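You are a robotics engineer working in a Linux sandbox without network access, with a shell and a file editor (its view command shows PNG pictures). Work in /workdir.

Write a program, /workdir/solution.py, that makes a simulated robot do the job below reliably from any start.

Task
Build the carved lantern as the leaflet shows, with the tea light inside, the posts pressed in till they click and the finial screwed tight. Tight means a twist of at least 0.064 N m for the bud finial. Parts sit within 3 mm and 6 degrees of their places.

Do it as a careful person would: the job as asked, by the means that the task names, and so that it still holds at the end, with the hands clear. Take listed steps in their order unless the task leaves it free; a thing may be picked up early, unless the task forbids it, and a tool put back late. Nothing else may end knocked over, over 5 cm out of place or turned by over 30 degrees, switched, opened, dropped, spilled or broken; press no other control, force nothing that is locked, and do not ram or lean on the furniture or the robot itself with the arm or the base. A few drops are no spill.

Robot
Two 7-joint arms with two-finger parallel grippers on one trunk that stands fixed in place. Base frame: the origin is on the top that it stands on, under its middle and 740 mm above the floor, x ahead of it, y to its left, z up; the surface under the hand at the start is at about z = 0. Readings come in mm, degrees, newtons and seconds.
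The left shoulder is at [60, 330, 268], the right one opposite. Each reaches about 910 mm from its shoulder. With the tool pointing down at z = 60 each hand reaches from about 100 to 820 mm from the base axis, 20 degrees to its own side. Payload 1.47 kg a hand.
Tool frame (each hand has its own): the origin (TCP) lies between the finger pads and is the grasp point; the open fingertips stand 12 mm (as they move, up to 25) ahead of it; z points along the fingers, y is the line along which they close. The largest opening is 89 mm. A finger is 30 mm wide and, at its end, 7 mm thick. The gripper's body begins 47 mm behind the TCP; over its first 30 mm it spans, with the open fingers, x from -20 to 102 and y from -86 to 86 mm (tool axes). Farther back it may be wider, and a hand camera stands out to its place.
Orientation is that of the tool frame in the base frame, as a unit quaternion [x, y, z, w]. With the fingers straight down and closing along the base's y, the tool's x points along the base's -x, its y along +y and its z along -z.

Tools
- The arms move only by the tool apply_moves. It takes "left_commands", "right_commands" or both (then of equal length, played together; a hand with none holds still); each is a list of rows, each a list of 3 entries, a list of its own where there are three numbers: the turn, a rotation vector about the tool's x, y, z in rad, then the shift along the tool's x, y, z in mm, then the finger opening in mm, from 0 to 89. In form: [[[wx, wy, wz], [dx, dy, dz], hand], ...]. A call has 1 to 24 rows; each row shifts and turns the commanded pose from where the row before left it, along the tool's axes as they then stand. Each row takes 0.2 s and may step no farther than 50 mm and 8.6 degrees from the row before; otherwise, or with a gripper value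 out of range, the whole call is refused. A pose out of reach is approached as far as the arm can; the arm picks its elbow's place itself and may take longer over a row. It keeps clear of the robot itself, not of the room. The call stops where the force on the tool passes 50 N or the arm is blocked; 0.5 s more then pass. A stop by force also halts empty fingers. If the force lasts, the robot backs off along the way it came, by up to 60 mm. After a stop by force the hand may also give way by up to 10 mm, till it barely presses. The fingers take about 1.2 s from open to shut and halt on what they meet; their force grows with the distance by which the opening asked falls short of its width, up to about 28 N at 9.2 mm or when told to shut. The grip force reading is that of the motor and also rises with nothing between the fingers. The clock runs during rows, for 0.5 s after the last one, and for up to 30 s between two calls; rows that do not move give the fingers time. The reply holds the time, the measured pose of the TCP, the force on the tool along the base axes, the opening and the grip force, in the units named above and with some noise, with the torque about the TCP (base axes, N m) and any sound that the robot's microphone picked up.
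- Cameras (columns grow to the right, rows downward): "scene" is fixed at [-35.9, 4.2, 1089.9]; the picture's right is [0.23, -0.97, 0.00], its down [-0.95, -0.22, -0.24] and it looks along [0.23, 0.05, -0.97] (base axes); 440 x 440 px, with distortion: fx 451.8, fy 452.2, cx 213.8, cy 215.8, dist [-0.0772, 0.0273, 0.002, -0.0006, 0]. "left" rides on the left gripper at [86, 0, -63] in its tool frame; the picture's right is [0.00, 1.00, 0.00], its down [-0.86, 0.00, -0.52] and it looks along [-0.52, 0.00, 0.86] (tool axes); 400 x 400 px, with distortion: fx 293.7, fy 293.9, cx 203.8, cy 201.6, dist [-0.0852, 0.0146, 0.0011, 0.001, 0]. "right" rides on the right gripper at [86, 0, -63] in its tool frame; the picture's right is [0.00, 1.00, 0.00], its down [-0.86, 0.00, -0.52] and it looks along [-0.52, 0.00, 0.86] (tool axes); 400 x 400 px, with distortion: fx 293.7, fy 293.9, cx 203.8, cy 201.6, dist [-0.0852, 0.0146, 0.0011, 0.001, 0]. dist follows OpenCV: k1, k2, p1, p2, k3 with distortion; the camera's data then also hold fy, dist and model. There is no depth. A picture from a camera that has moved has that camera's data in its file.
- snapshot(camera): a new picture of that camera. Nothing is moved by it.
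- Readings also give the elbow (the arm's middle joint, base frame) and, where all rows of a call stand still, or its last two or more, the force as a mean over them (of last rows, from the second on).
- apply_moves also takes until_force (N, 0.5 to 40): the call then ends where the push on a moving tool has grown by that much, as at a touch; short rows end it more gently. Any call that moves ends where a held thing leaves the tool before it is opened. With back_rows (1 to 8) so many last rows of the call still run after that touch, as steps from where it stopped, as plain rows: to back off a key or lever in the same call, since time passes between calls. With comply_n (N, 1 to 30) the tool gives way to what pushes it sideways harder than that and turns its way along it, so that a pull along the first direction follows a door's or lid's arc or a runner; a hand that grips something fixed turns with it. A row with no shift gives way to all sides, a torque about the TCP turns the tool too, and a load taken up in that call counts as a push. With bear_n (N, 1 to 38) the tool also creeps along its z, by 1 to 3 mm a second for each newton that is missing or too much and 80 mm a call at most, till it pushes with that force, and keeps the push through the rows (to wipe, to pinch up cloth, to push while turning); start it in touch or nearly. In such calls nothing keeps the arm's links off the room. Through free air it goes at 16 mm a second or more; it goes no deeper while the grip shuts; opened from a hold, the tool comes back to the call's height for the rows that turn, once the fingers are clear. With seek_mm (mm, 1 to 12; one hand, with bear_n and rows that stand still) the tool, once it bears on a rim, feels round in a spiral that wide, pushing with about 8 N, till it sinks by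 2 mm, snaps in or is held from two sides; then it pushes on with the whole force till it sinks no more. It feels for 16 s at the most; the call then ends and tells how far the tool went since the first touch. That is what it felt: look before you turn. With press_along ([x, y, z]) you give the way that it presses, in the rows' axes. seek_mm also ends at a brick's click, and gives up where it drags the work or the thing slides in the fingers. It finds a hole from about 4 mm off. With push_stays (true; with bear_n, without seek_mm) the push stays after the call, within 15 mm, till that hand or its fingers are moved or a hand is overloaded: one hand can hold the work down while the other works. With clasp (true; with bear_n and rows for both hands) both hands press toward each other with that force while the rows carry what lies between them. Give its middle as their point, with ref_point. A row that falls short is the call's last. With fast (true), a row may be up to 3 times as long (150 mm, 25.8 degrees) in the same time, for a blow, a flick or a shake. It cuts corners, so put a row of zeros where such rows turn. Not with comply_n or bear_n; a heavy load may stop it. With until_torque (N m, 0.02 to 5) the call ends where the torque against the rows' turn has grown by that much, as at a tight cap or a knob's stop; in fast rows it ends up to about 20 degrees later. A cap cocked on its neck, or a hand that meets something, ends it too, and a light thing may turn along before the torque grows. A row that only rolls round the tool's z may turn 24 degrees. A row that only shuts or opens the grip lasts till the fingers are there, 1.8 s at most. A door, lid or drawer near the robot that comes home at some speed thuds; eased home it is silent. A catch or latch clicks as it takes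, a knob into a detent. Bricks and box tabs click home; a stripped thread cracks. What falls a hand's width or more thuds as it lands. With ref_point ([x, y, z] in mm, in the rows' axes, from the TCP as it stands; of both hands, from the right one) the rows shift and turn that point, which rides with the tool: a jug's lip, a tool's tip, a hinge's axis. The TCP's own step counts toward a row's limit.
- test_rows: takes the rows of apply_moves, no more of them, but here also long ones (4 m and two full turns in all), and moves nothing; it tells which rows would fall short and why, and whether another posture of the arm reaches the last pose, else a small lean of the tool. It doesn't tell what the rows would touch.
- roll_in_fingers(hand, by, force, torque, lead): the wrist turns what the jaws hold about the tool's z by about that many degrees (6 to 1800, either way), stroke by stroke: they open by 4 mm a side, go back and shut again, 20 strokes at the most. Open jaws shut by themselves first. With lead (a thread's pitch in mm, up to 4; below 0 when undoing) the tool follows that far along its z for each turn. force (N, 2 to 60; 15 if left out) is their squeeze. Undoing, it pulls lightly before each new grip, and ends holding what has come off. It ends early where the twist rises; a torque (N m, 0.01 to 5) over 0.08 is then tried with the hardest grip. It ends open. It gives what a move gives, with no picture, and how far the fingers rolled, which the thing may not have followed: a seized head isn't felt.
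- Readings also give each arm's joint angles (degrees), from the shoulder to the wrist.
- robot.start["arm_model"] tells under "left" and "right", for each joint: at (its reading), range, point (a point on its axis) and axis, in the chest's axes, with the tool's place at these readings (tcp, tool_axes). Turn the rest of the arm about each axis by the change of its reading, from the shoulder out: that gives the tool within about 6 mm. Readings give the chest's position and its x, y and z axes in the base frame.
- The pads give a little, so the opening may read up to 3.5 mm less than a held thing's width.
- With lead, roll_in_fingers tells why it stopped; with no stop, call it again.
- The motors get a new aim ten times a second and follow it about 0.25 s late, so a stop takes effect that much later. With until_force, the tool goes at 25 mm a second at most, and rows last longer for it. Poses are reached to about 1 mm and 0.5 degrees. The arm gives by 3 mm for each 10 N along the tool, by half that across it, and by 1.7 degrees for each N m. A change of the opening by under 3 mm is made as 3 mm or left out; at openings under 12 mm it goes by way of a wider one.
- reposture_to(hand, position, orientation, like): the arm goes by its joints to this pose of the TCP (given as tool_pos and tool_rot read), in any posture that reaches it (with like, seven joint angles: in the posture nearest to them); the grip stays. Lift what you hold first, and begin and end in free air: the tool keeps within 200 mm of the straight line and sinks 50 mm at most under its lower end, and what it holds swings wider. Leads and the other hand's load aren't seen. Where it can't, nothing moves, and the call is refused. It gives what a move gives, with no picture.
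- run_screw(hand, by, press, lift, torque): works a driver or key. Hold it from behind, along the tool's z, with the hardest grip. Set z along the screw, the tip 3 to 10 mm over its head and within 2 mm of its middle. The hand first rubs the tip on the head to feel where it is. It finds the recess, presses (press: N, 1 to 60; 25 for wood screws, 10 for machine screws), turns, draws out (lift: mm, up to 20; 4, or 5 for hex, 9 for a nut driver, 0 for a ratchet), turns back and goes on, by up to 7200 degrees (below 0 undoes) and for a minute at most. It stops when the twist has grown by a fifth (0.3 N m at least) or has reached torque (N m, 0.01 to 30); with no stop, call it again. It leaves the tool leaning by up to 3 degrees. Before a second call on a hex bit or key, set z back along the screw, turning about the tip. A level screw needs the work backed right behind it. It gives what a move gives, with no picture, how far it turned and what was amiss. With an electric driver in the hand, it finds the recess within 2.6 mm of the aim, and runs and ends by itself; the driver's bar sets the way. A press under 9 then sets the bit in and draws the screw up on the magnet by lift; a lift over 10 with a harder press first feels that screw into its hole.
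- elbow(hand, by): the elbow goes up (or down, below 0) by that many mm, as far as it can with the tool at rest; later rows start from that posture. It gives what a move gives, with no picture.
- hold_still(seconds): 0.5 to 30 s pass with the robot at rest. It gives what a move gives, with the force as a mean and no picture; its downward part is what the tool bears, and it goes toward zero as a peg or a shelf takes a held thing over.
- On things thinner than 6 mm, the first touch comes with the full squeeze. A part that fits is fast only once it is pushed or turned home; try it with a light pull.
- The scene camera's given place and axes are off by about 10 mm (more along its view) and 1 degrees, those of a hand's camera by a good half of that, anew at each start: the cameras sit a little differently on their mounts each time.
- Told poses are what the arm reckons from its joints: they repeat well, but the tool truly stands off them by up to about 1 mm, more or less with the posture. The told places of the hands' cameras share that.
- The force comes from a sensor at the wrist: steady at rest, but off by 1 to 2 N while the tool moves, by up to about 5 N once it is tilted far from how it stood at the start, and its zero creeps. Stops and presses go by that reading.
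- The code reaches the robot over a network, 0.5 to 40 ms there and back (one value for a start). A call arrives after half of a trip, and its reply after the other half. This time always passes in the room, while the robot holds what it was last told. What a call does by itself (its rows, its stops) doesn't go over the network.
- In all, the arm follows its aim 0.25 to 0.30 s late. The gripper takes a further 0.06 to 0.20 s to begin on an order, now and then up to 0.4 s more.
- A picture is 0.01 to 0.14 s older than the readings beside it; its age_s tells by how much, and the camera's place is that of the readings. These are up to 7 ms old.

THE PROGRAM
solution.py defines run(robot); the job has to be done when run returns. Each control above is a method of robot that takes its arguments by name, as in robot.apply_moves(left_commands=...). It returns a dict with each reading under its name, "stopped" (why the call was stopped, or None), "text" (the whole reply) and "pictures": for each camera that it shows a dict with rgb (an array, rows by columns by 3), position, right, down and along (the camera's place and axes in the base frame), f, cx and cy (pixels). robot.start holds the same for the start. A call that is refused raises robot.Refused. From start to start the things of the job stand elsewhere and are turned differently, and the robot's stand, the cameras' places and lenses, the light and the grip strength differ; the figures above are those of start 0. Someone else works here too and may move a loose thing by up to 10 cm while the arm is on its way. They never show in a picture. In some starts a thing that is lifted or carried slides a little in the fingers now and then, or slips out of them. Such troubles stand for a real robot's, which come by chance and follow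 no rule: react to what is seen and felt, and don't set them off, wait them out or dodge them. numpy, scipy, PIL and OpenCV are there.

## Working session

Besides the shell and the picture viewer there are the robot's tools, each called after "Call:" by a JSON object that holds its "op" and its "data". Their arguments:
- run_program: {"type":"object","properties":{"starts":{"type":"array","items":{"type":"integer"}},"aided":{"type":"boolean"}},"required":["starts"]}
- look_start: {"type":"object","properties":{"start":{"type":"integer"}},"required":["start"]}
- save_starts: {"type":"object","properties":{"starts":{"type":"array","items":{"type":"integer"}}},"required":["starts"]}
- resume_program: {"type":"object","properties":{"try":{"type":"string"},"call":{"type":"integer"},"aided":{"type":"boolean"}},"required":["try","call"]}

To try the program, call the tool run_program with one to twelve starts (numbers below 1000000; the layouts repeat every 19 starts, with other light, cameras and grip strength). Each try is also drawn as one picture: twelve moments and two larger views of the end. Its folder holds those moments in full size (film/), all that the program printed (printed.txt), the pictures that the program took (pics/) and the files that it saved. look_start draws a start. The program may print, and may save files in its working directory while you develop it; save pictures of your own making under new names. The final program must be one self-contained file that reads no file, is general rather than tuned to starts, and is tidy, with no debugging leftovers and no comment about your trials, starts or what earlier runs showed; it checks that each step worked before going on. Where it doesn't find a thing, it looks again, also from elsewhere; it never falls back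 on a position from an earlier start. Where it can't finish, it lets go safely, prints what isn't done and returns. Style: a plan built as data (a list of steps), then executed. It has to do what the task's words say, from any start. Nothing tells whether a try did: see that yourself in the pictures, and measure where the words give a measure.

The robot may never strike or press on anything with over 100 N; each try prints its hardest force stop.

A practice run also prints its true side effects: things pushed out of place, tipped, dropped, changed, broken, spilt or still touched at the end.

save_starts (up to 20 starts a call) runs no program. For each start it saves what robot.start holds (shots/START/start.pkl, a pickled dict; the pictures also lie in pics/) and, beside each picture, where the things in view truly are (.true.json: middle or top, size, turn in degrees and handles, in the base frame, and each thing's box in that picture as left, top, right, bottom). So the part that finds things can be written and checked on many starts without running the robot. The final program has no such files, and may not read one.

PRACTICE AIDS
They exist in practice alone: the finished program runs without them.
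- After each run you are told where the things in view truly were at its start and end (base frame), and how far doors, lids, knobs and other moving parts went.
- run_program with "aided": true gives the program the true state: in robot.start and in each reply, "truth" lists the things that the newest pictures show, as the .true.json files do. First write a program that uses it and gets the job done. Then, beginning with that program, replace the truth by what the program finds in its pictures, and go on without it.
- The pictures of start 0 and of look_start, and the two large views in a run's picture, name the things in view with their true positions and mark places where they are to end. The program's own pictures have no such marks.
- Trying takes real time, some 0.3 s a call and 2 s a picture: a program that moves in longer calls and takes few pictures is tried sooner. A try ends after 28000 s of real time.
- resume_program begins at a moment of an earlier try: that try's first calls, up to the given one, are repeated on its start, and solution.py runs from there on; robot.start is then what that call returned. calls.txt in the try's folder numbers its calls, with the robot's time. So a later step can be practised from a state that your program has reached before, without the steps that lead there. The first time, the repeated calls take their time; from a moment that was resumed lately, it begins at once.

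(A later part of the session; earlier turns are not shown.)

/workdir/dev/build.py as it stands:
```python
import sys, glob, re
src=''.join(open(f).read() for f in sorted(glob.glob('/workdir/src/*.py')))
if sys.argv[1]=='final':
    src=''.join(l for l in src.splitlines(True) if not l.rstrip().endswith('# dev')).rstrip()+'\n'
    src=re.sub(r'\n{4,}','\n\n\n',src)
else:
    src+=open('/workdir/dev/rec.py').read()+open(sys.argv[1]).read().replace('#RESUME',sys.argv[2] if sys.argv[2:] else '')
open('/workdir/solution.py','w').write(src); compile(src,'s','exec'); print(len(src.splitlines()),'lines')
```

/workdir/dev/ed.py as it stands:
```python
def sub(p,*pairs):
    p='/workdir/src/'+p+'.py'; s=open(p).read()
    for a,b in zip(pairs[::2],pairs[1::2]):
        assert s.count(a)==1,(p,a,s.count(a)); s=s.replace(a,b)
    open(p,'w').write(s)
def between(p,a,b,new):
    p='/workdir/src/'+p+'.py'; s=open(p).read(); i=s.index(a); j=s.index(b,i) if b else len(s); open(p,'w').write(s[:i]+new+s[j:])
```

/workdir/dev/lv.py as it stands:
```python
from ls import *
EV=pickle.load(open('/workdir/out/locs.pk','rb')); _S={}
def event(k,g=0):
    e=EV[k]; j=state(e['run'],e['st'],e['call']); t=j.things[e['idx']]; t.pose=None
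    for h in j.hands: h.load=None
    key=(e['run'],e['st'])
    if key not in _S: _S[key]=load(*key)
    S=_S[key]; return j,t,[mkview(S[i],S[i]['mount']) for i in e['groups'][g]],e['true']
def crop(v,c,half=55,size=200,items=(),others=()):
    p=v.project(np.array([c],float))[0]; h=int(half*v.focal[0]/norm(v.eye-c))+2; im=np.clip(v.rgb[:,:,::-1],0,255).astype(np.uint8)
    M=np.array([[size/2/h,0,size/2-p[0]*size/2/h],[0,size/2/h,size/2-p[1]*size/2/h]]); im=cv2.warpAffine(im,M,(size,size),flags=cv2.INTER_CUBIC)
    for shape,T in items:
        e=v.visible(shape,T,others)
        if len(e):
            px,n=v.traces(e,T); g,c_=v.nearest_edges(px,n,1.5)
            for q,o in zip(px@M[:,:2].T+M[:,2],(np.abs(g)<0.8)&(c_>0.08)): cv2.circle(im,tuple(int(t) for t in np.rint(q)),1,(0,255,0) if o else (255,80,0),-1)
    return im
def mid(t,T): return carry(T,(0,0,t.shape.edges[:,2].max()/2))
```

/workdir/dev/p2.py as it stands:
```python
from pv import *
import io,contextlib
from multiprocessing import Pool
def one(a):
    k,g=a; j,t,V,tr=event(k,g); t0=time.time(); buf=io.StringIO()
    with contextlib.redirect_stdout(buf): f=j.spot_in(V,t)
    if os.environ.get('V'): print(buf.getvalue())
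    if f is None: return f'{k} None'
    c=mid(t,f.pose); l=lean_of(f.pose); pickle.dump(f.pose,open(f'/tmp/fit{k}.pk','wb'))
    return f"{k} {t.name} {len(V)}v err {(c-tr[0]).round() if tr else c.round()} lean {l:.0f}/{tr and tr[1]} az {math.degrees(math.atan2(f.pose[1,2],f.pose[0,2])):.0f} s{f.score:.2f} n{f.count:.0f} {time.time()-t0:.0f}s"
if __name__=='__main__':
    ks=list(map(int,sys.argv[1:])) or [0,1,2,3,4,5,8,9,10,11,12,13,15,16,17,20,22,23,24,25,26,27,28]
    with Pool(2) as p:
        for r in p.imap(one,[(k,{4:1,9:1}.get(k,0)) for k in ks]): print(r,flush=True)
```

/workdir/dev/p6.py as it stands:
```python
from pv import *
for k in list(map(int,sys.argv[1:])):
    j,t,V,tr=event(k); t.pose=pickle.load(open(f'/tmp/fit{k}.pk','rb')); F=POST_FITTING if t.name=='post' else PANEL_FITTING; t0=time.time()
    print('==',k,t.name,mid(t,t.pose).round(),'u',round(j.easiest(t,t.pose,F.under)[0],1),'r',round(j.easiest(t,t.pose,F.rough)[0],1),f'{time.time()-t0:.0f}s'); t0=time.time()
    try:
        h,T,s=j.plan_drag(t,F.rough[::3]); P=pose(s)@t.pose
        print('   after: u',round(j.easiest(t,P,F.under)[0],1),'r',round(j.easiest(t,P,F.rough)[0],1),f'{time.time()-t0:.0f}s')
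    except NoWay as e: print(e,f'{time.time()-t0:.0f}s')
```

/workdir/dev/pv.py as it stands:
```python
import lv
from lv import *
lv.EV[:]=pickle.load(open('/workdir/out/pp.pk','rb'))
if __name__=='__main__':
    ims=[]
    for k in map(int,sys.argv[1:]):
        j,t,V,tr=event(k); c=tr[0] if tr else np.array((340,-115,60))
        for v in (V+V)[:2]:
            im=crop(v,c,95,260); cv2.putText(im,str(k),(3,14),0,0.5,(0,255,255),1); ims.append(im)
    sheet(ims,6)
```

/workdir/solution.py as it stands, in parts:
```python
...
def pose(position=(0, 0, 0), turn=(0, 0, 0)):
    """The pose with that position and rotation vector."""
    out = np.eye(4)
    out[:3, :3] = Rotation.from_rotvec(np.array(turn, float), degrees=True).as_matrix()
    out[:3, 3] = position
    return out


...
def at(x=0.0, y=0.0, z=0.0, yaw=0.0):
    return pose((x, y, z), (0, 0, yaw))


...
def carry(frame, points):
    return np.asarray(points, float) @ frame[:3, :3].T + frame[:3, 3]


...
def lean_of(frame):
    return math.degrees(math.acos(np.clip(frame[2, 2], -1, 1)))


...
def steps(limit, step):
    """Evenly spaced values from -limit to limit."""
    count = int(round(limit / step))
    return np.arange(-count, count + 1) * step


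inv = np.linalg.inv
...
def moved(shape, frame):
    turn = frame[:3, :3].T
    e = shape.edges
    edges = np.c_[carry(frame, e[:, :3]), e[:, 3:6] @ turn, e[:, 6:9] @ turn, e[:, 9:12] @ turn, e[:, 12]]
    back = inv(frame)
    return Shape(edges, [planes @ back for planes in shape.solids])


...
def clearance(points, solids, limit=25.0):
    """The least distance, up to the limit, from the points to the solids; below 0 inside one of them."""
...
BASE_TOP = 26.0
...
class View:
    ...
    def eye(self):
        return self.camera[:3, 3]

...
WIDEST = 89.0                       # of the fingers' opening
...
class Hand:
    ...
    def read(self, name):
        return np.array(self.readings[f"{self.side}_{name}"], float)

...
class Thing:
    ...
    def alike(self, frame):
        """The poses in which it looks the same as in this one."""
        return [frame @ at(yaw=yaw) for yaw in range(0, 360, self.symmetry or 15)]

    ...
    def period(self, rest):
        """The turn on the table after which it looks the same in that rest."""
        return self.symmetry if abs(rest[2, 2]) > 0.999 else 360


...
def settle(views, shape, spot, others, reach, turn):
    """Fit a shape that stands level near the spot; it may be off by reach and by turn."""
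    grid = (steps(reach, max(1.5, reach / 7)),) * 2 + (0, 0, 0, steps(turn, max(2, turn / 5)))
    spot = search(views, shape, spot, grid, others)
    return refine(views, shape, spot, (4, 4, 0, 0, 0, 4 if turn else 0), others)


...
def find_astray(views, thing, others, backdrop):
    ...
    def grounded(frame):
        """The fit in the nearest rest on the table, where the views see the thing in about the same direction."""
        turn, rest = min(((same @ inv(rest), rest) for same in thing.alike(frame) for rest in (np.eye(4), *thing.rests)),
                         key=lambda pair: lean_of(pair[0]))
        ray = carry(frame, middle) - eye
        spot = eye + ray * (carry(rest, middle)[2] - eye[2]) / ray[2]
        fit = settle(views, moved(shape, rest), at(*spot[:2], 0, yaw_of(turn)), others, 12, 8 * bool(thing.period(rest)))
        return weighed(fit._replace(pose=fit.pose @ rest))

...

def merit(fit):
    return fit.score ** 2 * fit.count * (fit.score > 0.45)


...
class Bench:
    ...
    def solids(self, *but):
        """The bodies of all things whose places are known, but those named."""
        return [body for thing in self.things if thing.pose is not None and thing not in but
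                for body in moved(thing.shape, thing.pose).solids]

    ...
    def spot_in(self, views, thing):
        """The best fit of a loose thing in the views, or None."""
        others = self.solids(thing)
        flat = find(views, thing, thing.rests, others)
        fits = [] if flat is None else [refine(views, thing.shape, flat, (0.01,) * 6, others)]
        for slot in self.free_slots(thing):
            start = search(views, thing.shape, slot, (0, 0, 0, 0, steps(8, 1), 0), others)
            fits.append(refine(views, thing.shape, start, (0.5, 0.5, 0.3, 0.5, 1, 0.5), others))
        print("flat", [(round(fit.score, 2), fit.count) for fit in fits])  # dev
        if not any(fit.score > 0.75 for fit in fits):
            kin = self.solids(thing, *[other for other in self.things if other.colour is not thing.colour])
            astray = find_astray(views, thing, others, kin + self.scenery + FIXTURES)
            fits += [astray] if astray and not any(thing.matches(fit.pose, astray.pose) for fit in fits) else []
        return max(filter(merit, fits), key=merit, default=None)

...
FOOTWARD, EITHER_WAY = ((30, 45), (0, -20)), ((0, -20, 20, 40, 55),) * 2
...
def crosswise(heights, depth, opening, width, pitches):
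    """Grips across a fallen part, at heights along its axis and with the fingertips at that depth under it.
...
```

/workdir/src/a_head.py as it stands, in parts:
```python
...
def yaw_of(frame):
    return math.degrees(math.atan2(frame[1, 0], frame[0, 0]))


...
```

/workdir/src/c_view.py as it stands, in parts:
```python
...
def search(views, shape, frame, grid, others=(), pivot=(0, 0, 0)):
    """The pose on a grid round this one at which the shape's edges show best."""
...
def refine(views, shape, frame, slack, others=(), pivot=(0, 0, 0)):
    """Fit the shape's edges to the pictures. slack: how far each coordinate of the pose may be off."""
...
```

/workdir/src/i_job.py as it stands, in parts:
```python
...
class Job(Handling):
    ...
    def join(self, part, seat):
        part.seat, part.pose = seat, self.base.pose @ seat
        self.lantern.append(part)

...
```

Call:
{"op": "run_program", "data": {"starts": [3,5,14,17,9,0], "aided": true}}

```text
start 3: the program ran to its end; ended at 1092 s after 628 calls; force stops 0; side effects: none; picture: runs/043_start3/film.png
truly, at the start (base frame, mm): lantern base middle [277.0, 125.0, 13.0], turned -109.0 degrees; brass candle cup middle [422.0, 120.0, 9.0], turned -28.0 degrees; battery tea light middle [494.0, 148.0, 19.0], turned 104.0 degrees; pierced panel middle [281.0, -40.0, 57.0], turned -90.0 degrees; pierced panel middle [333.0, -40.0, 57.0], turned -90.0 degrees; pierced panel middle [385.0, -40.0, 57.0], turned -90.0 degrees; pierced panel middle [437.0, -40.0, 57.0], turned -90.0 degrees; top frame middle [429.0, -179.0, 7.0], turned 19.0 degrees; lantern roof middle [296.0, 413.0, 39.0], turned -118.0 degrees; grooved post middle [281.0, 260.0, 74.0], turned -90.0 degrees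; grooved post middle [333.0, 260.0, 74.0], turned -90.0 degrees; grooved post middle [385.0, 260.0, 74.0], turned -90.0 degrees; grooved post middle [437.0, 260.0, 74.0], turned -90.0 degrees; bud finial middle [442.0, 479.0, 15.0], turned -77.0 degrees; carved lantern leaflet middle [633.0, 120.0, 133.0], turned -90.0 degrees
truly, at the end (base frame, mm): lantern base middle [277.0, 125.0, 13.0], turned -109.0 degrees; brass candle cup middle [277.0, 124.0, 29.0], turned -61.0 degrees; battery tea light middle [278.0, 124.0, 49.0], turned -155.0 degrees; pierced panel middle [281.0, -40.0, 57.0], turned -90.0 degrees; pierced panel middle [333.0, -40.0, 57.0], turned -90.0 degrees; pierced panel middle [385.0, -40.0, 57.0], turned -90.0 degrees; pierced panel middle [437.0, -40.0, 57.0], turned -90.0 degrees; top frame middle [429.0, -179.0, 7.0], turned 19.0 degrees; lantern roof middle [296.0, 413.0, 39.0], turned -118.0 degrees; grooved post middle [305.0, 66.0, 78.0], turned -110.0 degrees; grooved post middle [260.0, 159.0, 37.0], turned -76.0 degrees; grooved post middle [335.0, 153.0, 78.0], turned -109.0 degrees; grooved post middle [218.0, 97.0, 78.0], turned -109.0 degrees; bud finial middle [510.0, 390.0, 23.0], turned 131.0 degrees
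  drop post at [338. 198. 293.]
! c282 s10 put the third post in : the post slipped out of the fingers
  loc post ([49.0, -659.0, 64.0], 159) true [([260.0, 159.0, 37.0], 90)] 30 pics
  no drag
  no drag
  no drag
! c474 s13 put the fourth post in: the post lies where it can't be got at
  no drag
! c510 s13 put the fourth post in: the post lies where it can't be got at
  no drag
! c546 s13 put the fourth post in: the post lies where it can't be got at
  no drag
! c582 s13 put the fourth post in: the post lies where it can't be got at
  no drag
STOPPED c618 s13 put the fourth post in: the post lies where it can't be got at

start 5: the program ran to its end; ended at 1631 s after 883 calls; force stops 0; side effects: none; picture: runs/043_start5/film.png
truly, at the start (base frame, mm): lantern base middle [228.0, -28.0, 13.0], turned 10.0 degrees; brass candle cup middle [453.0, -9.0, 9.0], turned 43.0 degrees; battery tea light middle [180.0, -179.0, 19.0], turned -76.0 degrees; pierced panel middle [281.0, -190.0, 57.0], turned -90.0 degrees; pierced panel middle [333.0, -190.0, 57.0], turned -90.0 degrees; pierced panel middle [385.0, -190.0, 57.0], turned -90.0 degrees; pierced panel middle [437.0, -190.0, 57.0], turned -90.0 degrees; top frame middle [221.0, -362.0, 7.0], turned -114.0 degrees; lantern roof middle [362.0, 250.0, 39.0], turned 63.0 degrees; grooved post middle [281.0, 110.0, 74.0], turned -90.0 degrees; grooved post middle [333.0, 110.0, 74.0], turned -90.0 degrees; grooved post middle [385.0, 110.0, 74.0], turned -90.0 degrees; grooved post middle [437.0, 110.0, 74.0], turned -90.0 degrees; bud finial middle [361.0, -66.0, 15.0], turned -17.0 degrees; carved lantern leaflet middle [614.0, -19.0, 133.0], turned -89.0 degrees; round petal middle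 [404.0, 438.0, 10.0], turned -89.0 degrees
truly, at the end (base frame, mm): lantern base middle [227.0, -29.0, 13.0], turned 11.0 degrees; brass candle cup middle [227.0, -30.0, 29.0], turned 38.0 degrees; battery tea light middle [227.0, -30.0, 49.0], turned -65.0 degrees; pierced panel middle [281.0, -190.0, 57.0], turned -90.0 degrees; pierced panel middle [181.0, -37.0, 79.0], turned 101.0 degrees; pierced panel middle [385.0, -190.0, 57.0], turned -90.0 degrees; pierced panel middle [437.0, -190.0, 57.0], turned -90.0 degrees; top frame middle [222.0, -365.0, 7.0], turned -114.0 degrees; lantern roof middle [362.0, 251.0, 39.0], turned 63.0 degrees; grooved post middle [173.0, 8.0, 78.0], turned -170.0 degrees; grooved post middle [281.0, -66.0, 78.0], turned -169.0 degrees; grooved post middle [264.0, 25.0, 78.0], turned -170.0 degrees; grooved post middle [190.0, -83.0, 78.0], turned -169.0 degrees; bud finial middle [391.0, -480.0, 23.0], turned 45.0 degrees
  drop post at [313.  79. 293.]
! c259 s7 put the second post in: the post slipped out of the fingers
  loc post ([308.0, 180.0, 29.0], 89) true [([309.0, 180.0, 31.0], 89)] 4 pics
  drag c277 [-60. 104.   0.]
  loc post ([285.0, 172.0, 19.0], 98) true [([286.0, 172.0, 19.0], 99)] 4 pics
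  loc post ([449.0, -360.0, 11.0], 90) true [([449.0, -360.0, 11.0], 90)] 4 pics
! c358 s7 put the second post in: the post is not where it was
  loc post ([529.0, -385.0, 11.0], 90) true [([530.0, -386.0, 11.0], 90)] 4 pics
  drop panel at [182. -37. 278.]
! c545 s15 slide the first panel : the panel slipped out of the fingers
  loc panel ([183.0, -303.0, 16.0], 89) true [([183.0, -302.0, 17.0], 90)] 6 pics
  drag c624 [  21. -118.    0.]
  loc panel ([199.0, -410.0, 18.0], 90) true [([199.0, -410.0, 17.0], 90)] 3 pics
  drag c661 [ -60. -104.    0.]
  loc panel ([199.0, -413.0, 17.0], 89) true [([199.0, -414.0, 17.0], 90)] 25 pics
BUILT 872 calls 2466 s

start 14: the program ran to its end; ended at 940 s after 541 calls; force stops 0; side effects: none; picture: runs/043_start14/film.png
truly, at the start (base frame, mm): lantern base middle [290.0, -15.0, 13.0], turned -118.0 degrees; brass candle cup middle [432.0, 55.0, 9.0], turned 161.0 degrees; battery tea light middle [456.0, -40.0, 19.0], turned -98.0 degrees; pierced panel middle [281.0, -190.0, 57.0], turned -90.0 degrees; pierced panel middle [333.0, -190.0, 57.0], turned -90.0 degrees; pierced panel middle [385.0, -190.0, 57.0], turned -90.0 degrees; pierced panel middle [437.0, -190.0, 57.0], turned -90.0 degrees; top frame middle [455.0, -450.0, 7.0], turned -55.0 degrees; lantern roof middle [248.0, 263.0, 39.0], turned -141.0 degrees; grooved post middle [281.0, 110.0, 74.0], turned -90.0 degrees; grooved post middle [333.0, 110.0, 74.0], turned -90.0 degrees; grooved post middle [385.0, 110.0, 74.0], turned -90.0 degrees; grooved post middle [437.0, 110.0, 74.0], turned -90.0 degrees; bud finial middle [444.0, 200.0, 15.0], turned 133.0 degrees; carved lantern leaflet middle [633.0, -30.0, 133.0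], turned -90.0 degrees
truly, at the end (base frame, mm): lantern base middle [290.0, -16.0, 13.0], turned -118.0 degrees; brass candle cup middle [290.0, -16.0, 29.0], turned -103.0 degrees; battery tea light middle [290.0, -15.0, 49.0], turned -113.0 degrees; pierced panel middle [281.0, -190.0, 57.0], turned -90.0 degrees; pierced panel middle [331.0, -38.0, 79.0], turned -118.0 degrees; pierced panel middle [385.0, -190.0, 57.0], turned -90.0 degrees; pierced panel middle [437.0, -190.0, 57.0], turned -90.0 degrees; top frame middle [455.0, -450.0, 7.0], turned -55.0 degrees; lantern roof middle [248.0, 263.0, 39.0], turned -141.0 degrees; grooved post middle [228.0, -35.0, 78.0], turned -118.0 degrees; grooved post middle [271.0, 46.0, 78.0], turned 152.0 degrees; grooved post middle [352.0, 4.0, 78.0], turned -117.0 degrees; grooved post middle [310.0, -78.0, 78.0], turned -118.0 degrees; bud finial middle [510.0, 330.0, 23.0], turned 98.0 degrees
  drop post at [279.  85. 289.]
! c220 s4 put the first post in : the post slipped out of the fingers
  loc post ([280.0, 94.0, 90.0], 0) true [([280.0, 94.0, 90.0], 0)] 4 pics
  drop panel at [249.   4. 278.]
! c382 s15 slide the first panel : the panel slipped out of the fingers
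  loc panel ([203.0, -108.0, 15.0], 78) true [([203.0, -107.0, 16.0], 102)] 7 pics
  drag c426 [-69. -58.   0.]
  loc panel ([202.0, -108.0, 15.0], 78) true [([202.0, -107.0, 16.0], 102)] 3 pics
  loc panel ([420.0, 330.0, 3.0], 90) true [([420.0, 330.0, 3.0], 90)] 4 pics
BUILT 532 calls 1412 s

start 17: the program ran to its end; ended at 1045 s after 628 calls; force stops 0; side effects: none; picture: runs/043_start17/film.png
truly, at the start (base frame, mm): lantern base middle [206.0, 16.0, 13.0], turned 46.0 degrees; brass candle cup middle [410.0, -234.0, 9.0], turned 53.0 degrees; battery tea light middle [299.0, 218.0, 19.0], turned 6.0 degrees; pierced panel middle [231.0, -140.0, 57.0], turned -90.0 degrees; pierced panel middle [283.0, -140.0, 57.0], turned -90.0 degrees; pierced panel middle [335.0, -140.0, 57.0], turned -90.0 degrees; pierced panel middle [387.0, -140.0, 57.0], turned -90.0 degrees; top frame middle [315.0, -362.0, 7.0], turned -83.0 degrees; lantern roof middle [234.0, 344.0, 39.0], turned -75.0 degrees; grooved post middle [231.0, 160.0, 74.0], turned -90.0 degrees; grooved post middle [283.0, 160.0, 74.0], turned -90.0 degrees; grooved post middle [335.0, 160.0, 74.0], turned -90.0 degrees; grooved post middle [387.0, 160.0, 74.0], turned -90.0 degrees; bud finial middle [534.0, 276.0, 15.0], turned -104.0 degrees; carved lantern leaflet middle [580.0, -40.0, 133.0], turned -89.0 degrees; round petal middle [289.0, 488.0, 10.0], turned -81.0 degrees
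truly, at the end (base frame, mm): lantern base middle [206.0, 18.0, 13.0], turned 48.0 degrees; brass candle cup middle [206.0, 18.0, 29.0], turned 40.0 degrees; battery tea light middle [205.0, 18.0, 49.0], turned -66.0 degrees; pierced panel middle [231.0, -140.0, 57.0], turned -90.0 degrees; pierced panel middle [283.0, -140.0, 57.0], turned -90.0 degrees; pierced panel middle [240.0, -12.0, 79.0], turned -133.0 degrees; pierced panel middle [236.0, 53.0, 79.0], turned 137.0 degrees; top frame middle [315.0, -362.0, 7.0], turned -83.0 degrees; lantern roof middle [234.0, 344.0, 39.0], turned -75.0 degrees; grooved post middle [141.0, 15.0, 78.0], turned -43.0 degrees; grooved post middle [203.0, 83.0, 78.0], turned -132.0 degrees; grooved post middle [271.0, 21.0, 78.0], turned -132.0 degrees; grooved post middle [209.0, -47.0, 78.0], turned -132.0 degrees; hip piece middle [-8.0, -772.0, 12.0], turned -96.0 degrees; upper tail piece middle [-13.0, -660.0, 12.0], turned -85.0 degrees; chest piece middle [-15.0, -892.0, 12.0], turned -82.0 degrees
  drop post at [251. -22. 293.]
! c254 s7 put the second post in: the post slipped out of the fingers
  loc post ([350.0, -22.0, 11.0], 90) true [([350.0, -22.0, 11.0], 90)] 4 pics
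  drag c270 [ 28. -10.   0.]
  loc post ([377.0, -31.0, 11.0], 90) true [([377.0, -31.0, 11.0], 90)] 4 pics
  drop panel at [304. -67. 279.]
! c514 s17 slide the second panel: the panel slipped out of the fingers
  loc panel ([287.0, -54.0, 26.0], 84) true [([287.0, -54.0, 26.0], 86)] 4 pics
  drag c532 [113.  41.   0.]
  loc panel ([302.0, -50.0, 25.0], 86) true [([302.0, -50.0, 25.0], 86)] 4 pics
BUILT 619 calls 1518 s

start 9: the program ran to its end; ended at 1842 s after 919 calls; force stops 0; side effects: none; picture: runs/043_start9/film.png
truly, at the start (base frame, mm): lantern base middle [294.0, 63.0, 13.0], turned -89.0 degrees; brass candle cup middle [130.0, -80.0, 9.0], turned 52.0 degrees; battery tea light middle [406.0, 49.0, 19.0], turned 75.0 degrees; pierced panel middle [231.0, -140.0, 57.0], turned -90.0 degrees; pierced panel middle [283.0, -140.0, 57.0], turned -90.0 degrees; pierced panel middle [335.0, -140.0, 57.0], turned -90.0 degrees; pierced panel middle [387.0, -140.0, 57.0], turned -90.0 degrees; top frame middle [372.0, -333.0, 7.0], turned -131.0 degrees; lantern roof middle [345.0, 331.0, 39.0], turned -47.0 degrees; grooved post middle [231.0, 160.0, 74.0], turned -90.0 degrees; grooved post middle [283.0, 160.0, 74.0], turned -90.0 degrees; grooved post middle [335.0, 160.0, 74.0], turned -90.0 degrees; grooved post middle [387.0, 160.0, 74.0], turned -90.0 degrees; bud finial middle [166.0, 2.0, 15.0], turned 95.0 degrees; carved lantern leaflet middle [573.0, -37.0, 133.0], turned -90.0 degrees
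truly, at the end (base frame, mm): lantern base middle [294.0, 63.0, 13.0], turned -89.0 degrees; brass candle cup middle [295.0, 62.0, 29.0], turned -7.0 degrees; battery tea light middle [294.0, 63.0, 49.0], turned -174.0 degrees; pierced panel middle [231.0, -140.0, 57.0], turned -90.0 degrees; pierced panel middle [283.0, -140.0, 57.0], turned -90.0 degrees; pierced panel middle [335.0, -140.0, 57.0], turned -90.0 degrees; pierced panel middle [387.0, -140.0, 57.0], turned -90.0 degrees; top frame middle [372.0, -333.0, 7.0], turned -131.0 degrees; lantern roof middle [345.0, 331.0, 39.0], turned -47.0 degrees; grooved post middle [231.0, 160.0, 74.0], turned -90.0 degrees; grooved post middle [283.0, 160.0, 74.0], turned -90.0 degrees; grooved post middle [338.0, 95.0, 37.0], turned -177.0 degrees; grooved post middle [387.0, 160.0, 74.0], turned -90.0 degrees; bud finial middle [510.0, 240.0, 23.0], turned 75.0 degrees; hip piece middle [-8.0, -772.0, 12.0], turned -96.0 degrees; upper tail piece middle [-13.0, -660.0, 12.0], turned -85.0 degrees
  drop post at [320. 148. 290.]
! c225 s4 put the first post in : the post slipped out of the fingers
  loc post ([335.0, 119.0, 62.0], 30) true [([338.0, 95.0, 37.0], 90)] 22 pics
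! c340 s4 put the first post in : the post is not where it was
  loc post ([334.0, 98.0, 71.0], 134) true [([338.0, 95.0, 37.0], 90)] 26 pics
! c482 s4 put the first post in : the post is not where it was
  loc post ([338.0, 111.0, 48.0], 51) true [([338.0, 95.0, 37.0], 90)] 30 pics
! c657 s4 put the first post in : the post is not where it was
  loc post ([283.0, 124.0, 27.0], 76) true [([338.0, 95.0, 37.0], 90)] 26 pics
  drag c778 [-113.  -41.    0.]
  loc post ([329.0, 117.0, 66.0], 35) true [([338.0, 95.0, 37.0], 90)] 26 pics
STOPPED c909 s4 put the first post in : the post is not where it was

start 0: the program ran to its end; ended at 1484 s after 855 calls; force stops 0; side effects: none; picture: runs/043_start0/film.png
truly, at the start (base frame, mm): lantern base middle [181.0, 128.0, 13.0], turned -74.0 degrees; brass candle cup middle [329.0, 161.0, 9.0], turned 103.0 degrees; battery tea light middle [365.0, 75.0, 19.0], turned 83.0 degrees; pierced panel middle [181.0, -40.0, 57.0], turned -90.0 degrees; pierced panel middle [233.0, -40.0, 57.0], turned -90.0 degrees; pierced panel middle [285.0, -40.0, 57.0], turned -90.0 degrees; pierced panel middle [337.0, -40.0, 57.0], turned -90.0 degrees; top frame middle [302.0, -229.0, 7.0], turned 38.0 degrees; lantern roof middle [222.0, 464.0, 39.0], turned -112.0 degrees; grooved post middle [181.0, 260.0, 74.0], turned -90.0 degrees; grooved post middle [233.0, 260.0, 74.0], turned -90.0 degrees; grooved post middle [285.0, 260.0, 74.0], turned -90.0 degrees; grooved post middle [337.0, 260.0, 74.0], turned -90.0 degrees; bud finial middle [364.0, 318.0, 15.0], turned 167.0 degrees; carved lantern leaflet middle [531.0, 106.0, 133.0], turned -89.0 degrees; round petal middle [369.0, 588.0, 10.0],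 turned 89.0 degrees
truly, at the end (base frame, mm): lantern base middle [182.0, 126.0, 13.0], turned -73.0 degrees; brass candle cup middle [182.0, 127.0, 29.0], turned 135.0 degrees; battery tea light middle [182.0, 127.0, 49.0], turned 115.0 degrees; pierced panel middle [196.0, 83.0, 79.0], turned -163.0 degrees; pierced panel middle [226.0, 140.0, 79.0], turned -73.0 degrees; pierced panel middle [169.0, 170.0, 79.0], turned -163.0 degrees; pierced panel middle [337.0, -40.0, 57.0], turned -90.0 degrees; top frame middle [302.0, -229.0, 7.0], turned 38.0 degrees; lantern roof middle [222.0, 464.0, 39.0], turned -112.0 degrees; grooved post middle [124.0, 157.0, 78.0], turned -73.0 degrees; grooved post middle [212.0, 184.0, 78.0], turned 107.0 degrees; grooved post middle [151.0, 69.0, 78.0], turned -74.0 degrees; grooved post middle [239.0, 96.0, 78.0], turned -163.0 degrees; bud finial middle [392.0, 387.0, 23.0], turned 115.0 degrees; chest piece middle [-65.0, -792.0, 12.0], turned -82.0 degrees; hip piece middle [-58.0, -672.0, 12.0], turned -96.0 degrees
  drop post at [220. 214. 294.]
! c294 s7 put the second post in: the post slipped out of the fingers
  loc post ([192.0, 323.0, 19.0], 98) true [([192.0, 323.0, 19.0], 98)] 3 pics
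  drag c306 [120.   0.   0.]
  loc post ([192.0, 320.0, 20.0], 99) true [([194.0, 320.0, 19.0], 99)] 4 pics
  drag c343 [120.   0.   0.]
  loc post ([207.0, 318.0, 11.0], 90) true [([208.0, 318.0, 11.0], 90)] 4 pics
  drag c369 [46. 39.  0.]
  loc post ([215.0, 325.0, 11.0], 90) true [([216.0, 325.0, 11.0], 90)] 4 pics
  drag c395 [-5. 30.  0.]
  loc post ([211.0, 347.0, 11.0], 90) true [([212.0, 348.0, 11.0], 90)] 3 pics
  drop panel at [168. 170. 279.]
! c668 s19 slide the third panel : the panel slipped out of the fingers
  loc panel ([-43.0, 110.0, 63.0], 34) true [([-77.0, 139.0, 3.0], 90)] 7 pics
! c720 s19 slide the third panel : the panel is not where it was
  loc panel ([-77.0, 138.0, 3.0], 90) true [([-77.0, 139.0, 3.0], 90)] 3 pics
BUILT 844 calls 2230 s
```

```bash
cd /workdir; ls -l --time-style=full-iso runs/04[123]*/calls.txt solution.py | cut -c24-120
```

```text
t  12144 1970-01-01 00:00:00.000000000 +0000 runs/041_start14/calls.txt
t  15947 1970-01-01 00:00:00.000000000 +0000 runs/042_start17/calls.txt
t  19939 1970-01-01 00:00:00.000000000 +0000 runs/043_start0/calls.txt
t  12388 1970-01-01 00:00:00.000000000 +0000 runs/043_start14/calls.txt
t  14464 1970-01-01 00:00:00.000000000 +0000 runs/043_start17/calls.txt
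t  14290 1970-01-01 00:00:00.000000000 +0000 runs/043_start3/calls.txt
t  20345 1970-01-01 00:00:00.000000000 +0000 runs/043_start5/calls.txt
t  21187 1970-01-01 00:00:00.000000000 +0000 runs/043_start9/calls.txt
t 121132 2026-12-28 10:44:06.992135068 +0000 solution.py
```

```bash
cd /workdir/dev; cp -r ../src ../bak/src_1135; python3 pp.py 39 40 43 | tail -n +56 | grep post | cut -c1-110 | head -14; cat > p7.py <<'E'
from pv import *
from multiprocessing import Pool
def one(k):
    j,t,V,tr=event(k,0); t0=time.time(); others=j.solids(t)
    shape=moved(t.shape,t.rests[0])
    start=search(V,shape,j.base.pose@at(z=BASE_TOP),(steps(66,3),steps(66,3),0,0,0,steps(180,4)),others)
    f=settle(V,shape,start,others,4,4); P=f.pose@t.rests[0]
    return f"{k} {len(V)}v {mid(t,P).round()} true {tr and tr[0]} s{f.score:.2f} n{f.count} gap {clearance(carry(P,t.shape.edges[:,:3]),others):.0f} {time.time()-t0:.0f}s"
if __name__=='__main__':
    with Pool(2) as p:
        for r in p.imap(one,list(map(int,sys.argv[1:]))): print(r,flush=True)
E
sed -n '/^def search/,/^def refine/p' ../src/c_view.py; python3 build.py final; awk 'length>120 {print FILENAME": "FNR": "$0}' ../solution.py | cut -c1-170
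```

```text
55 43 0 297 [3] post ([192.0, 323.0, 19.0], 98) true [([192.0, 323.0, 19.0], 98)] 3 pics
56 43 0 327 [4] post ([192.0, 320.0, 20.0], 99) true [([194.0, 320.0, 19.0], 99)] 4 pics
57 43 0 353 [4] post ([207.0, 318.0, 11.0], 90) true [([208.0, 318.0, 11.0], 90)] 4 pics
58 43 0 379 [4] post ([215.0, 325.0, 11.0], 90) true [([216.0, 325.0, 11.0], 90)] 4 pics
59 43 0 405 [3] post ([211.0, 347.0, 11.0], 90) true [([212.0, 348.0, 11.0], 90)] 3 pics
62 43 3 285 [4, 8, 4, 10, 4] post ([49.0, -659.0, 64.0], 159) true [([260.0, 159.0, 37.0], 90)] 30 pics
63 43 5 262 [4] post ([308.0, 180.0, 29.0], 89) true [([309.0, 180.0, 31.0], 89)] 4 pics
64 43 5 283 [4] post ([285.0, 172.0, 19.0], 98) true [([286.0, 172.0, 19.0], 99)] 4 pics
65 43 5 335 [4] post ([449.0, -360.0, 11.0], 90) true [([449.0, -360.0, 11.0], 90)] 4 pics
66 43 5 358 [4] post ([529.0, -385.0, 11.0], 90) true [([530.0, -386.0, 11.0], 90)] 4 pics
70 43 9 228 [4, 8, 10] post ([335.0, 119.0, 62.0], 30) true [([338.0, 95.0, 37.0], 90)] 22 pics
71 43 9 340 [4, 8, 10, 4] post ([334.0, 98.0, 71.0], 134) true [([338.0, 95.0, 37.0], 90)] 26 pics
72 43 9 482 [4, 8, 4, 10, 4] post ([338.0, 111.0, 48.0], 51) true [([338.0, 95.0, 37.0], 90)] 30 pics
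73 43 9 657 [4, 8, 10, 4] post ([283.0, 124.0, 27.0], 76) true [([338.0, 95.0, 37.0], 90)] 26 pics
def search(views, shape, frame, grid, others=(), pivot=(0, 0, 0)):
    """The pose on a grid round this one at which the shape's edges show best."""
    frames = frame @ nudges(grid, pivot)
    total = np.zeros(len(frames))
    for view in views:
        edges = view.visible(shape, frame, others)
        edges = edges[::1 + len(edges) // 220]
        for start in range(0, len(frames), 1000):
            total[start:start + 1000] += view.support(edges, frames[start:start + 1000])
    return frames[total.argmax()] if total.any() else frame


def refine(views, shape, frame, slack, others=(), pivot=(0, 0, 0)):
2145 lines
../solution.py: 1050:         turn, rest = min(((same @ inv(rest), rest) for same in thing.alike(frame) for rest in (np.eye(4), *thing.rests)),
../solution.py: 1054:         fit = settle(views, moved(shape, rest), at(*spot[:2], 0, yaw_of(turn)), others, 12, 8 * bool(thing.period(rest)))
../solution.py: 1382: # under: grips from which it is passed to the other hand; rough: grips in which it may turn, good only for getting it out of a cramped place.
../solution.py: 1897:                         under=crosswise((20, 45), 7, WIDEST, 78, FOOTWARD) + crosswise((20, 45), 1.8, WIDEST, 78, ([], [0]))
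```

```bash
cd /workdir/dev; cat > p7.py <<'E'
from pv import *
from multiprocessing import Pool
def one(k):
    j,t,V,tr=event(k,0); t0=time.time(); others=j.solids(t)
    shape=moved(t.shape,t.rests[0]); fits=[]
    for yaw in range(0,360,8):
        start=search(V,shape,j.base.pose@at(z=BASE_TOP,yaw=yaw),(steps(63,4.5),steps(63,3),0,0,0,(-2,2)))
        if clearance(carry(start,shape.edges[:,:3]),others)>-6:
            fits.append(refine(V,shape,start,(4,4,0,0,0,4),others))
    fits.sort(key=lambda f:-f.score**2*f.count)
    return f"{k} {len(V)}v true {tr and tr[0]} "+' | '.join(f"{mid(t,f.pose@t.rests[0]).round()} y{yaw_of(f.pose):.0f} s{f.score:.2f} n{f.count}" for f in fits[:3])+f" {time.time()-t0:.0f}s"
if __name__=='__main__':
    with Pool(2) as p:
        for r in p.imap(one,list(map(int,sys.argv[1:]))): print(r,flush=True)
E
timeout 100 python3 p7.py 62 70 71 16 35 37 32 1; python3 pv.py 62 70 16
```

```text
62 4v true [260. 159.  37.] [260. 158.  37.] y14 s0.83 n724 | [271. 161.  37.] y-166 s0.65 n557 | [270. 161.  37.] y-165 s0.65 n552 15s
70 4v true [338.  95.  37.] [338.  95.  37.] y93 s0.79 n764 | [338.  95.  37.] y93 s0.79 n763 | [339.  90.  37.] y-87 s0.71 n711 17s
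71 4v true [338.  95.  37.] [339.  95.  37.] y93 s0.82 n835 | [339.  95.  37.] y93 s0.81 n822 | [339.  90.  37.] y-87 s0.74 n775 16s
16 3v true [233. -28.  37.] [232. -27.  37.] y120 s0.84 n580 | [235. -31.  37.] y-60 s0.76 n525 | [235. -31.  37.] y-60 s0.75 n522 12s
35 4v true [221.  97.  35.] [228.  94.  37.] y48 s0.52 n390 | [216.  82.  37.] y-131 s0.50 n409 | [219.  86.  37.] y50 s0.44 n343 16s
37 4v true [232.  97.  31.] [239.  90.  37.] y30 s0.47 n374 | [234.  96.  37.] y-141 s0.47 n366 | [237.  94.  37.] y42 s0.46 n352 17s
32 4v true [345. -16.  11.] [244. -81.  37.] y-171 s0.39 n354 | [234. -83.  37.] y9 s0.37 n325 | [245. -81.  37.] y-168 s0.33 n323 12s
1 3v true [238.  49.  34.] [125. 119.  37.] y-75 s0.44 n302 | [124. 124.  37.] y106 s0.43 n304 | [124. 122.  37.] y-76 s0.40 n280 11s
```

View /workdir/out/a.png

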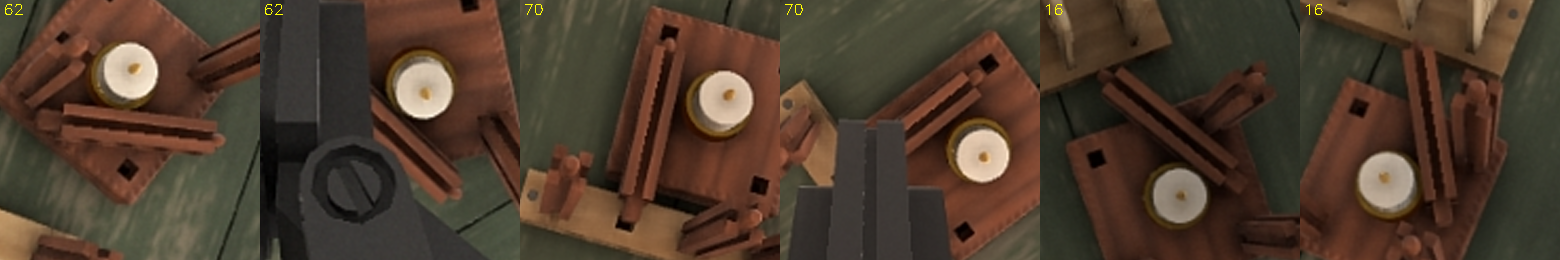

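```bash
cd /workdir/dev; cat > /tmp/e3.py <<'E'
import sys; sys.path.insert(0,'/workdir/dev')
from ed import *
sub('e_find','''        turn, rest = min(((same @ inv(rest), rest) for same in thing.alike(frame) for rest in (np.eye(4), *thing.rests)),
                         key=lambda pair: lean_of(pair[0]))
''','''        pairs = [(same @ inv(rest), rest) for same in thing.alike(frame) for rest in (np.eye(4), *thing.rests)]
        turn, rest = min(pairs, key=lambda pair: lean_of(pair[0]))
''','''        spot = eye + ray * (carry(rest, middle)[2] - eye[2]) / ray[2]
        fit = settle(views, moved(shape, rest), at(*spot[:2], 0, yaw_of(turn)), others, 12, 8 * bool(thing.period(rest)))
''','''        spot = at(*(eye + ray * (carry(rest, middle)[2] - eye[2]) / ray[2])[:2], 0, yaw_of(turn))
        fit = settle(views, moved(shape, rest), spot, others, 12, 8 * bool(thing.period(rest)))
''','''def merit(fit):''','''def find_on(views, thing, top, others):
    """Good fits of a thing that lies on a level top of about the base's size, whatever the colour of that top."""
    shape, rest, fits = moved(thing.shape, thing.rests[0]), thing.rests[0], []
    for yaw in range(0, 360, 8):
        start = search(views, shape, top @ at(yaw=yaw), (steps(63, 4.5), steps(63, 3), 0, 0, 0, (-2, 2)))
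        if clearance(carry(start, shape.edges[:, :3]), others) > -6:
            fits.append(refine(views, shape, start, (4, 4, 0, 0, 0, 4), others))
    return [fit._replace(pose=fit.pose @ rest) for fit in fits if fit.score > 0.65]


def merit(fit):''')
sub('g_bench','''        if not any(fit.score > 0.75 for fit in fits):
            kin''','''        if thing.colour is self.base.colour and thing.rack and not any(fit.score > 0.75 for fit in fits):
            fits += find_on(views[:4], thing, self.base.pose @ at(z=BASE_TOP), others)
        if not any(fit.score > 0.75 for fit in fits):
            kin''')
sub('h_job','''# under: grips from which it is passed to the other hand; rough: grips in which it may turn, good only for getting it out of a cramped place.
''','''# under: grips from which it is passed to the other hand; rough: grips in which it may turn, good only for getting
# it out of a cramped place.
''')
sub('i_job','''                        under=crosswise((20, 45), 7, WIDEST, 78, FOOTWARD) + crosswise((20, 45), 1.8, WIDEST, 78, ([], [0]))
''','''                        under=crosswise((20, 45), 7, WIDEST, 78, FOOTWARD)
                        + crosswise((20, 45), 1.8, WIDEST, 78, ([], [0]))
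''')
E
python3 /tmp/e3.py; timeout 150 python3 p2.py 62 70 16 35; python3 p6.py 62 70 16; python3 build.py final; awk 'length>120' ../solution.py; python3 -m pyflakes ../solution.py 2>&1 | head; grep -n "print(" ../solution.py
```

```text
62 post 4v err [-0. -1.  0.] lean 90/90 az -166 s0.83 n724 16s
70 post 4v err [0. 0. 0.] lean 90/90 az -87 s0.79 n764 16s
16 post 3v err [-1.  1.  0.] lean 90/90 az -60 s0.84 n580 12s
35 post 4v err [-0.  0.  0.] lean 84/84 az -131 s0.83 n562 55s
== 62 post [260. 158.  37.] u inf r inf 1s
plan drag right 2.2 [243. 154.  73.] (-140.0, array([-0., -0., -0.])) [-113.   41.    0.] 3 85
   after: u 3.5 r 2.3 7s
== 70 post [338.  95.  37.] u inf r inf 1s
plan drag left 0.6 [338. 108.  73.] (100.0, array([ 0., -0.,  0.])) [ 92. -77.   0.] 22 80
   after: u 1.3 r 0.7 8s
== 16 post [232. -27.  37.] u inf r inf 0s
the post lies where it can't be got at 3s
2159 lines
python3.13: No module named pyflakes
2143:            print(f"Trying again to {step.text}: {trouble}.")
2155:            print(f"Stopped: {trouble}. Not done: {'; '.join(left.text for left in plan[number:])}.")
2158:        print("The lantern is built.")
```

```bash
cd /workdir; diff bak/solution_034.py solution.py | grep -E "^[<>]" | cut -c1-135 | grep -v -E "^[<>] *$" | head -330 | awk 'NR<=330' | grep -E "^<" | head -120
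```

```text
<     edges = np.vstack([body.edges[outer & ~level], ends[np.abs(ends[:, 5]) < 0.5]])
<         self.opening = 89.0
<         self.opening = width
<             total += (values[rows, columns] * shown * area).sum(axis=-1)
<         tilt, turn = tilts if tips else 0, tilts if turns else 0
<         fit = refine(views, shape, search(views, shape, start, grid, others, middle),
<                      (5, 5, 5, 6 * tips, 6 * tips, 6 * turns), others, middle)
<         edges = carry(fit.pose, shape.edges[:, :3])
<         gap = min(clearance(edges, others, 40), edges[:, 2].min())
<         return fit._replace(count=fit.count * (-15 < gap < CLUTTER_HEIGHT) * (0.85 if tips else 1))
<             yield [view for turn in (-100, 0, 100)
<                    for view in self.look_down(hand, (around @ at(yaw=turn) @ at(125))[:2, 3], 0.6 * turn * hand.sign)]
<             astray = find_astray(views, thing, others, self.scenery + FIXTURES)
<             fits += [astray] if astray and not (fits and thing.matches(flat, astray.pose)) else []
<         """Find a loose thing anew, beginning at the spot. What shows far from the spot is looked at again."""
<         thing.pose = None
<             if fit:
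<                 sunk = carry(fit.pose, thing.shape.edges[:, :3])[:, 2].min()
<                 thing.pose = at(z=-sunk * (sunk < 2)) @ fit.pose
<                 return
<         raise Failed(f"the {thing.name} is nowhere to be seen")
< # under: grips of its underside; rough: grips in which it may turn, good only for getting it out of a cramped place.
< def vacant(places, things):
<     """Those of the places at which none of the things stands."""
<     taken = np.array([thing.pose[:3, 3] for thing in things if thing.pose is not None])
<     return [place for place in places if norm(taken - place[:3, 3], axis=1).min() > 3]
<         """Poses at which the thing can be set down: in its rack, or in these rests on open spots of the table."""
<         places = [place for place in places if self.room(carry(place, thing.shape.edges[:, :3]), solids) > 20]
<         return places + vacant([thing.rack.pose @ slot for slot in self.slots.get(thing.rack, ())], self.things)
<                 places = self.stops(thing, rests)
<     def plan_aside(self, thing, grips):
<         """The easiest carry that takes the thing, by one of the grips, to where it can be set down."""
<             solids = self.solids(thing)
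<             costs = [self.approach(hand, thing, thing.pose, grip.pose, grip.opening, solids)[0] for hand in self.hands]
<             return min(costs) + 3 * grip.leeway
<         return self.plan([thing], Fitting(grips, [], RACKING), self.stops(thing, thing.rests))._replace(final=False)
<         """Take an upturned thing by its underside, and pass it to the other hand."""
<             solids = self.solids(thing)
<             options = [(*self.approach(hand, thing, thing.pose, grip.pose, grip.opening, solids), hand, grip)
<                        for hand in self.hands for grip in fitting.under]
<             cost, start, hand, grip = min(options, key=lambda option: option[0])
<         goals = [frame @ inv(giver.held) for frame in thing.alike(pose(PASSING, (90 * giver.sign, 0, 0)))]
<         for _ in range(5):
<                 if fitting.under and lean_of(DOWN @ self.busy.held if load else parts[0].pose) > 90:
<                         self.turn_over(parts[0], fitting)
<                 move = self.plan_aside(load or parts[0], fitting.rough)
<             if fitting.under:       # seen edge-on, it may have been taken the wrong way up
< STEEP = (-60, -45, -30, 30, 45, 60)
< def from_above(point, yaws, opening, width, back, pitches=(0, -15, 15)):
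<     """Grips of a standing part, with the lowest corner of the fingertips at the point's height."""
<     def tool(yaw, pitch):
<         aside = 9.0 * (abs(pitch) > 25)
<         rise = (15 - aside) * abs(math.sin(math.radians(pitch)))
<         return pose(point) @ tool_at((0, 0, rise), yaw, pitch) @ at(math.copysign(aside, pitch), 0, -fingertip(width))
<     return [Grip(tool(yaw, pitch), opening, width, back) for yaw in yaws for pitch in pitches]
< POST_FITTING = Fitting(from_above((0, 0, 81), [0], 42, 22, 65) + from_side(98, 11, 22, (45, 60)),
<                        all_round(at(PITCH, PITCH, BASE_TOP - TENON)), Entry(16, 10, (6,), 0),
<                        from_side(70, 11, 22, [90]))
<                         Entry(109, 103, (5, 12), 0))
<         move = self.fetch([part for part in parts if part.seat is None], fitting,
<                           vacant(places, self.things) or vacant(places, self.lantern))
```

```bash
cd /workdir; python3 - <<'E'
import ast,builtins,symtable,re
src=open('solution.py').read(); g={}; exec(compile(src,'s','exec'),g)
def walk(t):
    for s in t.get_symbols():
        if s.is_global() and s.is_referenced() and s.get_name() not in g and not hasattr(builtins,s.get_name()): print('undefined',t.get_name(),s.get_name())
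    for c in t.get_children(): walk(c)
walk(symtable.symtable(src,'s','exec'))
tree=ast.parse(src)
names=[n.name for n in ast.walk(tree) if isinstance(n,(ast.FunctionDef,ast.ClassDef))]+[k for k in g if k.isupper()]
print('unused',[n for n in set(names) if len(re.findall(r'\b'+n+r'\b',src))<2])
print(re.findall(r'.*(?:truth|\.pk|open\(|# dev|trial).*',src))
E
cp solution.py bak/solution_044.py; rm -rf bak/src_044; cp -r src bak/src_044
```

```text
undefined top y
undefined top z
undefined top axis
undefined top side
unused ['run']
[]
```

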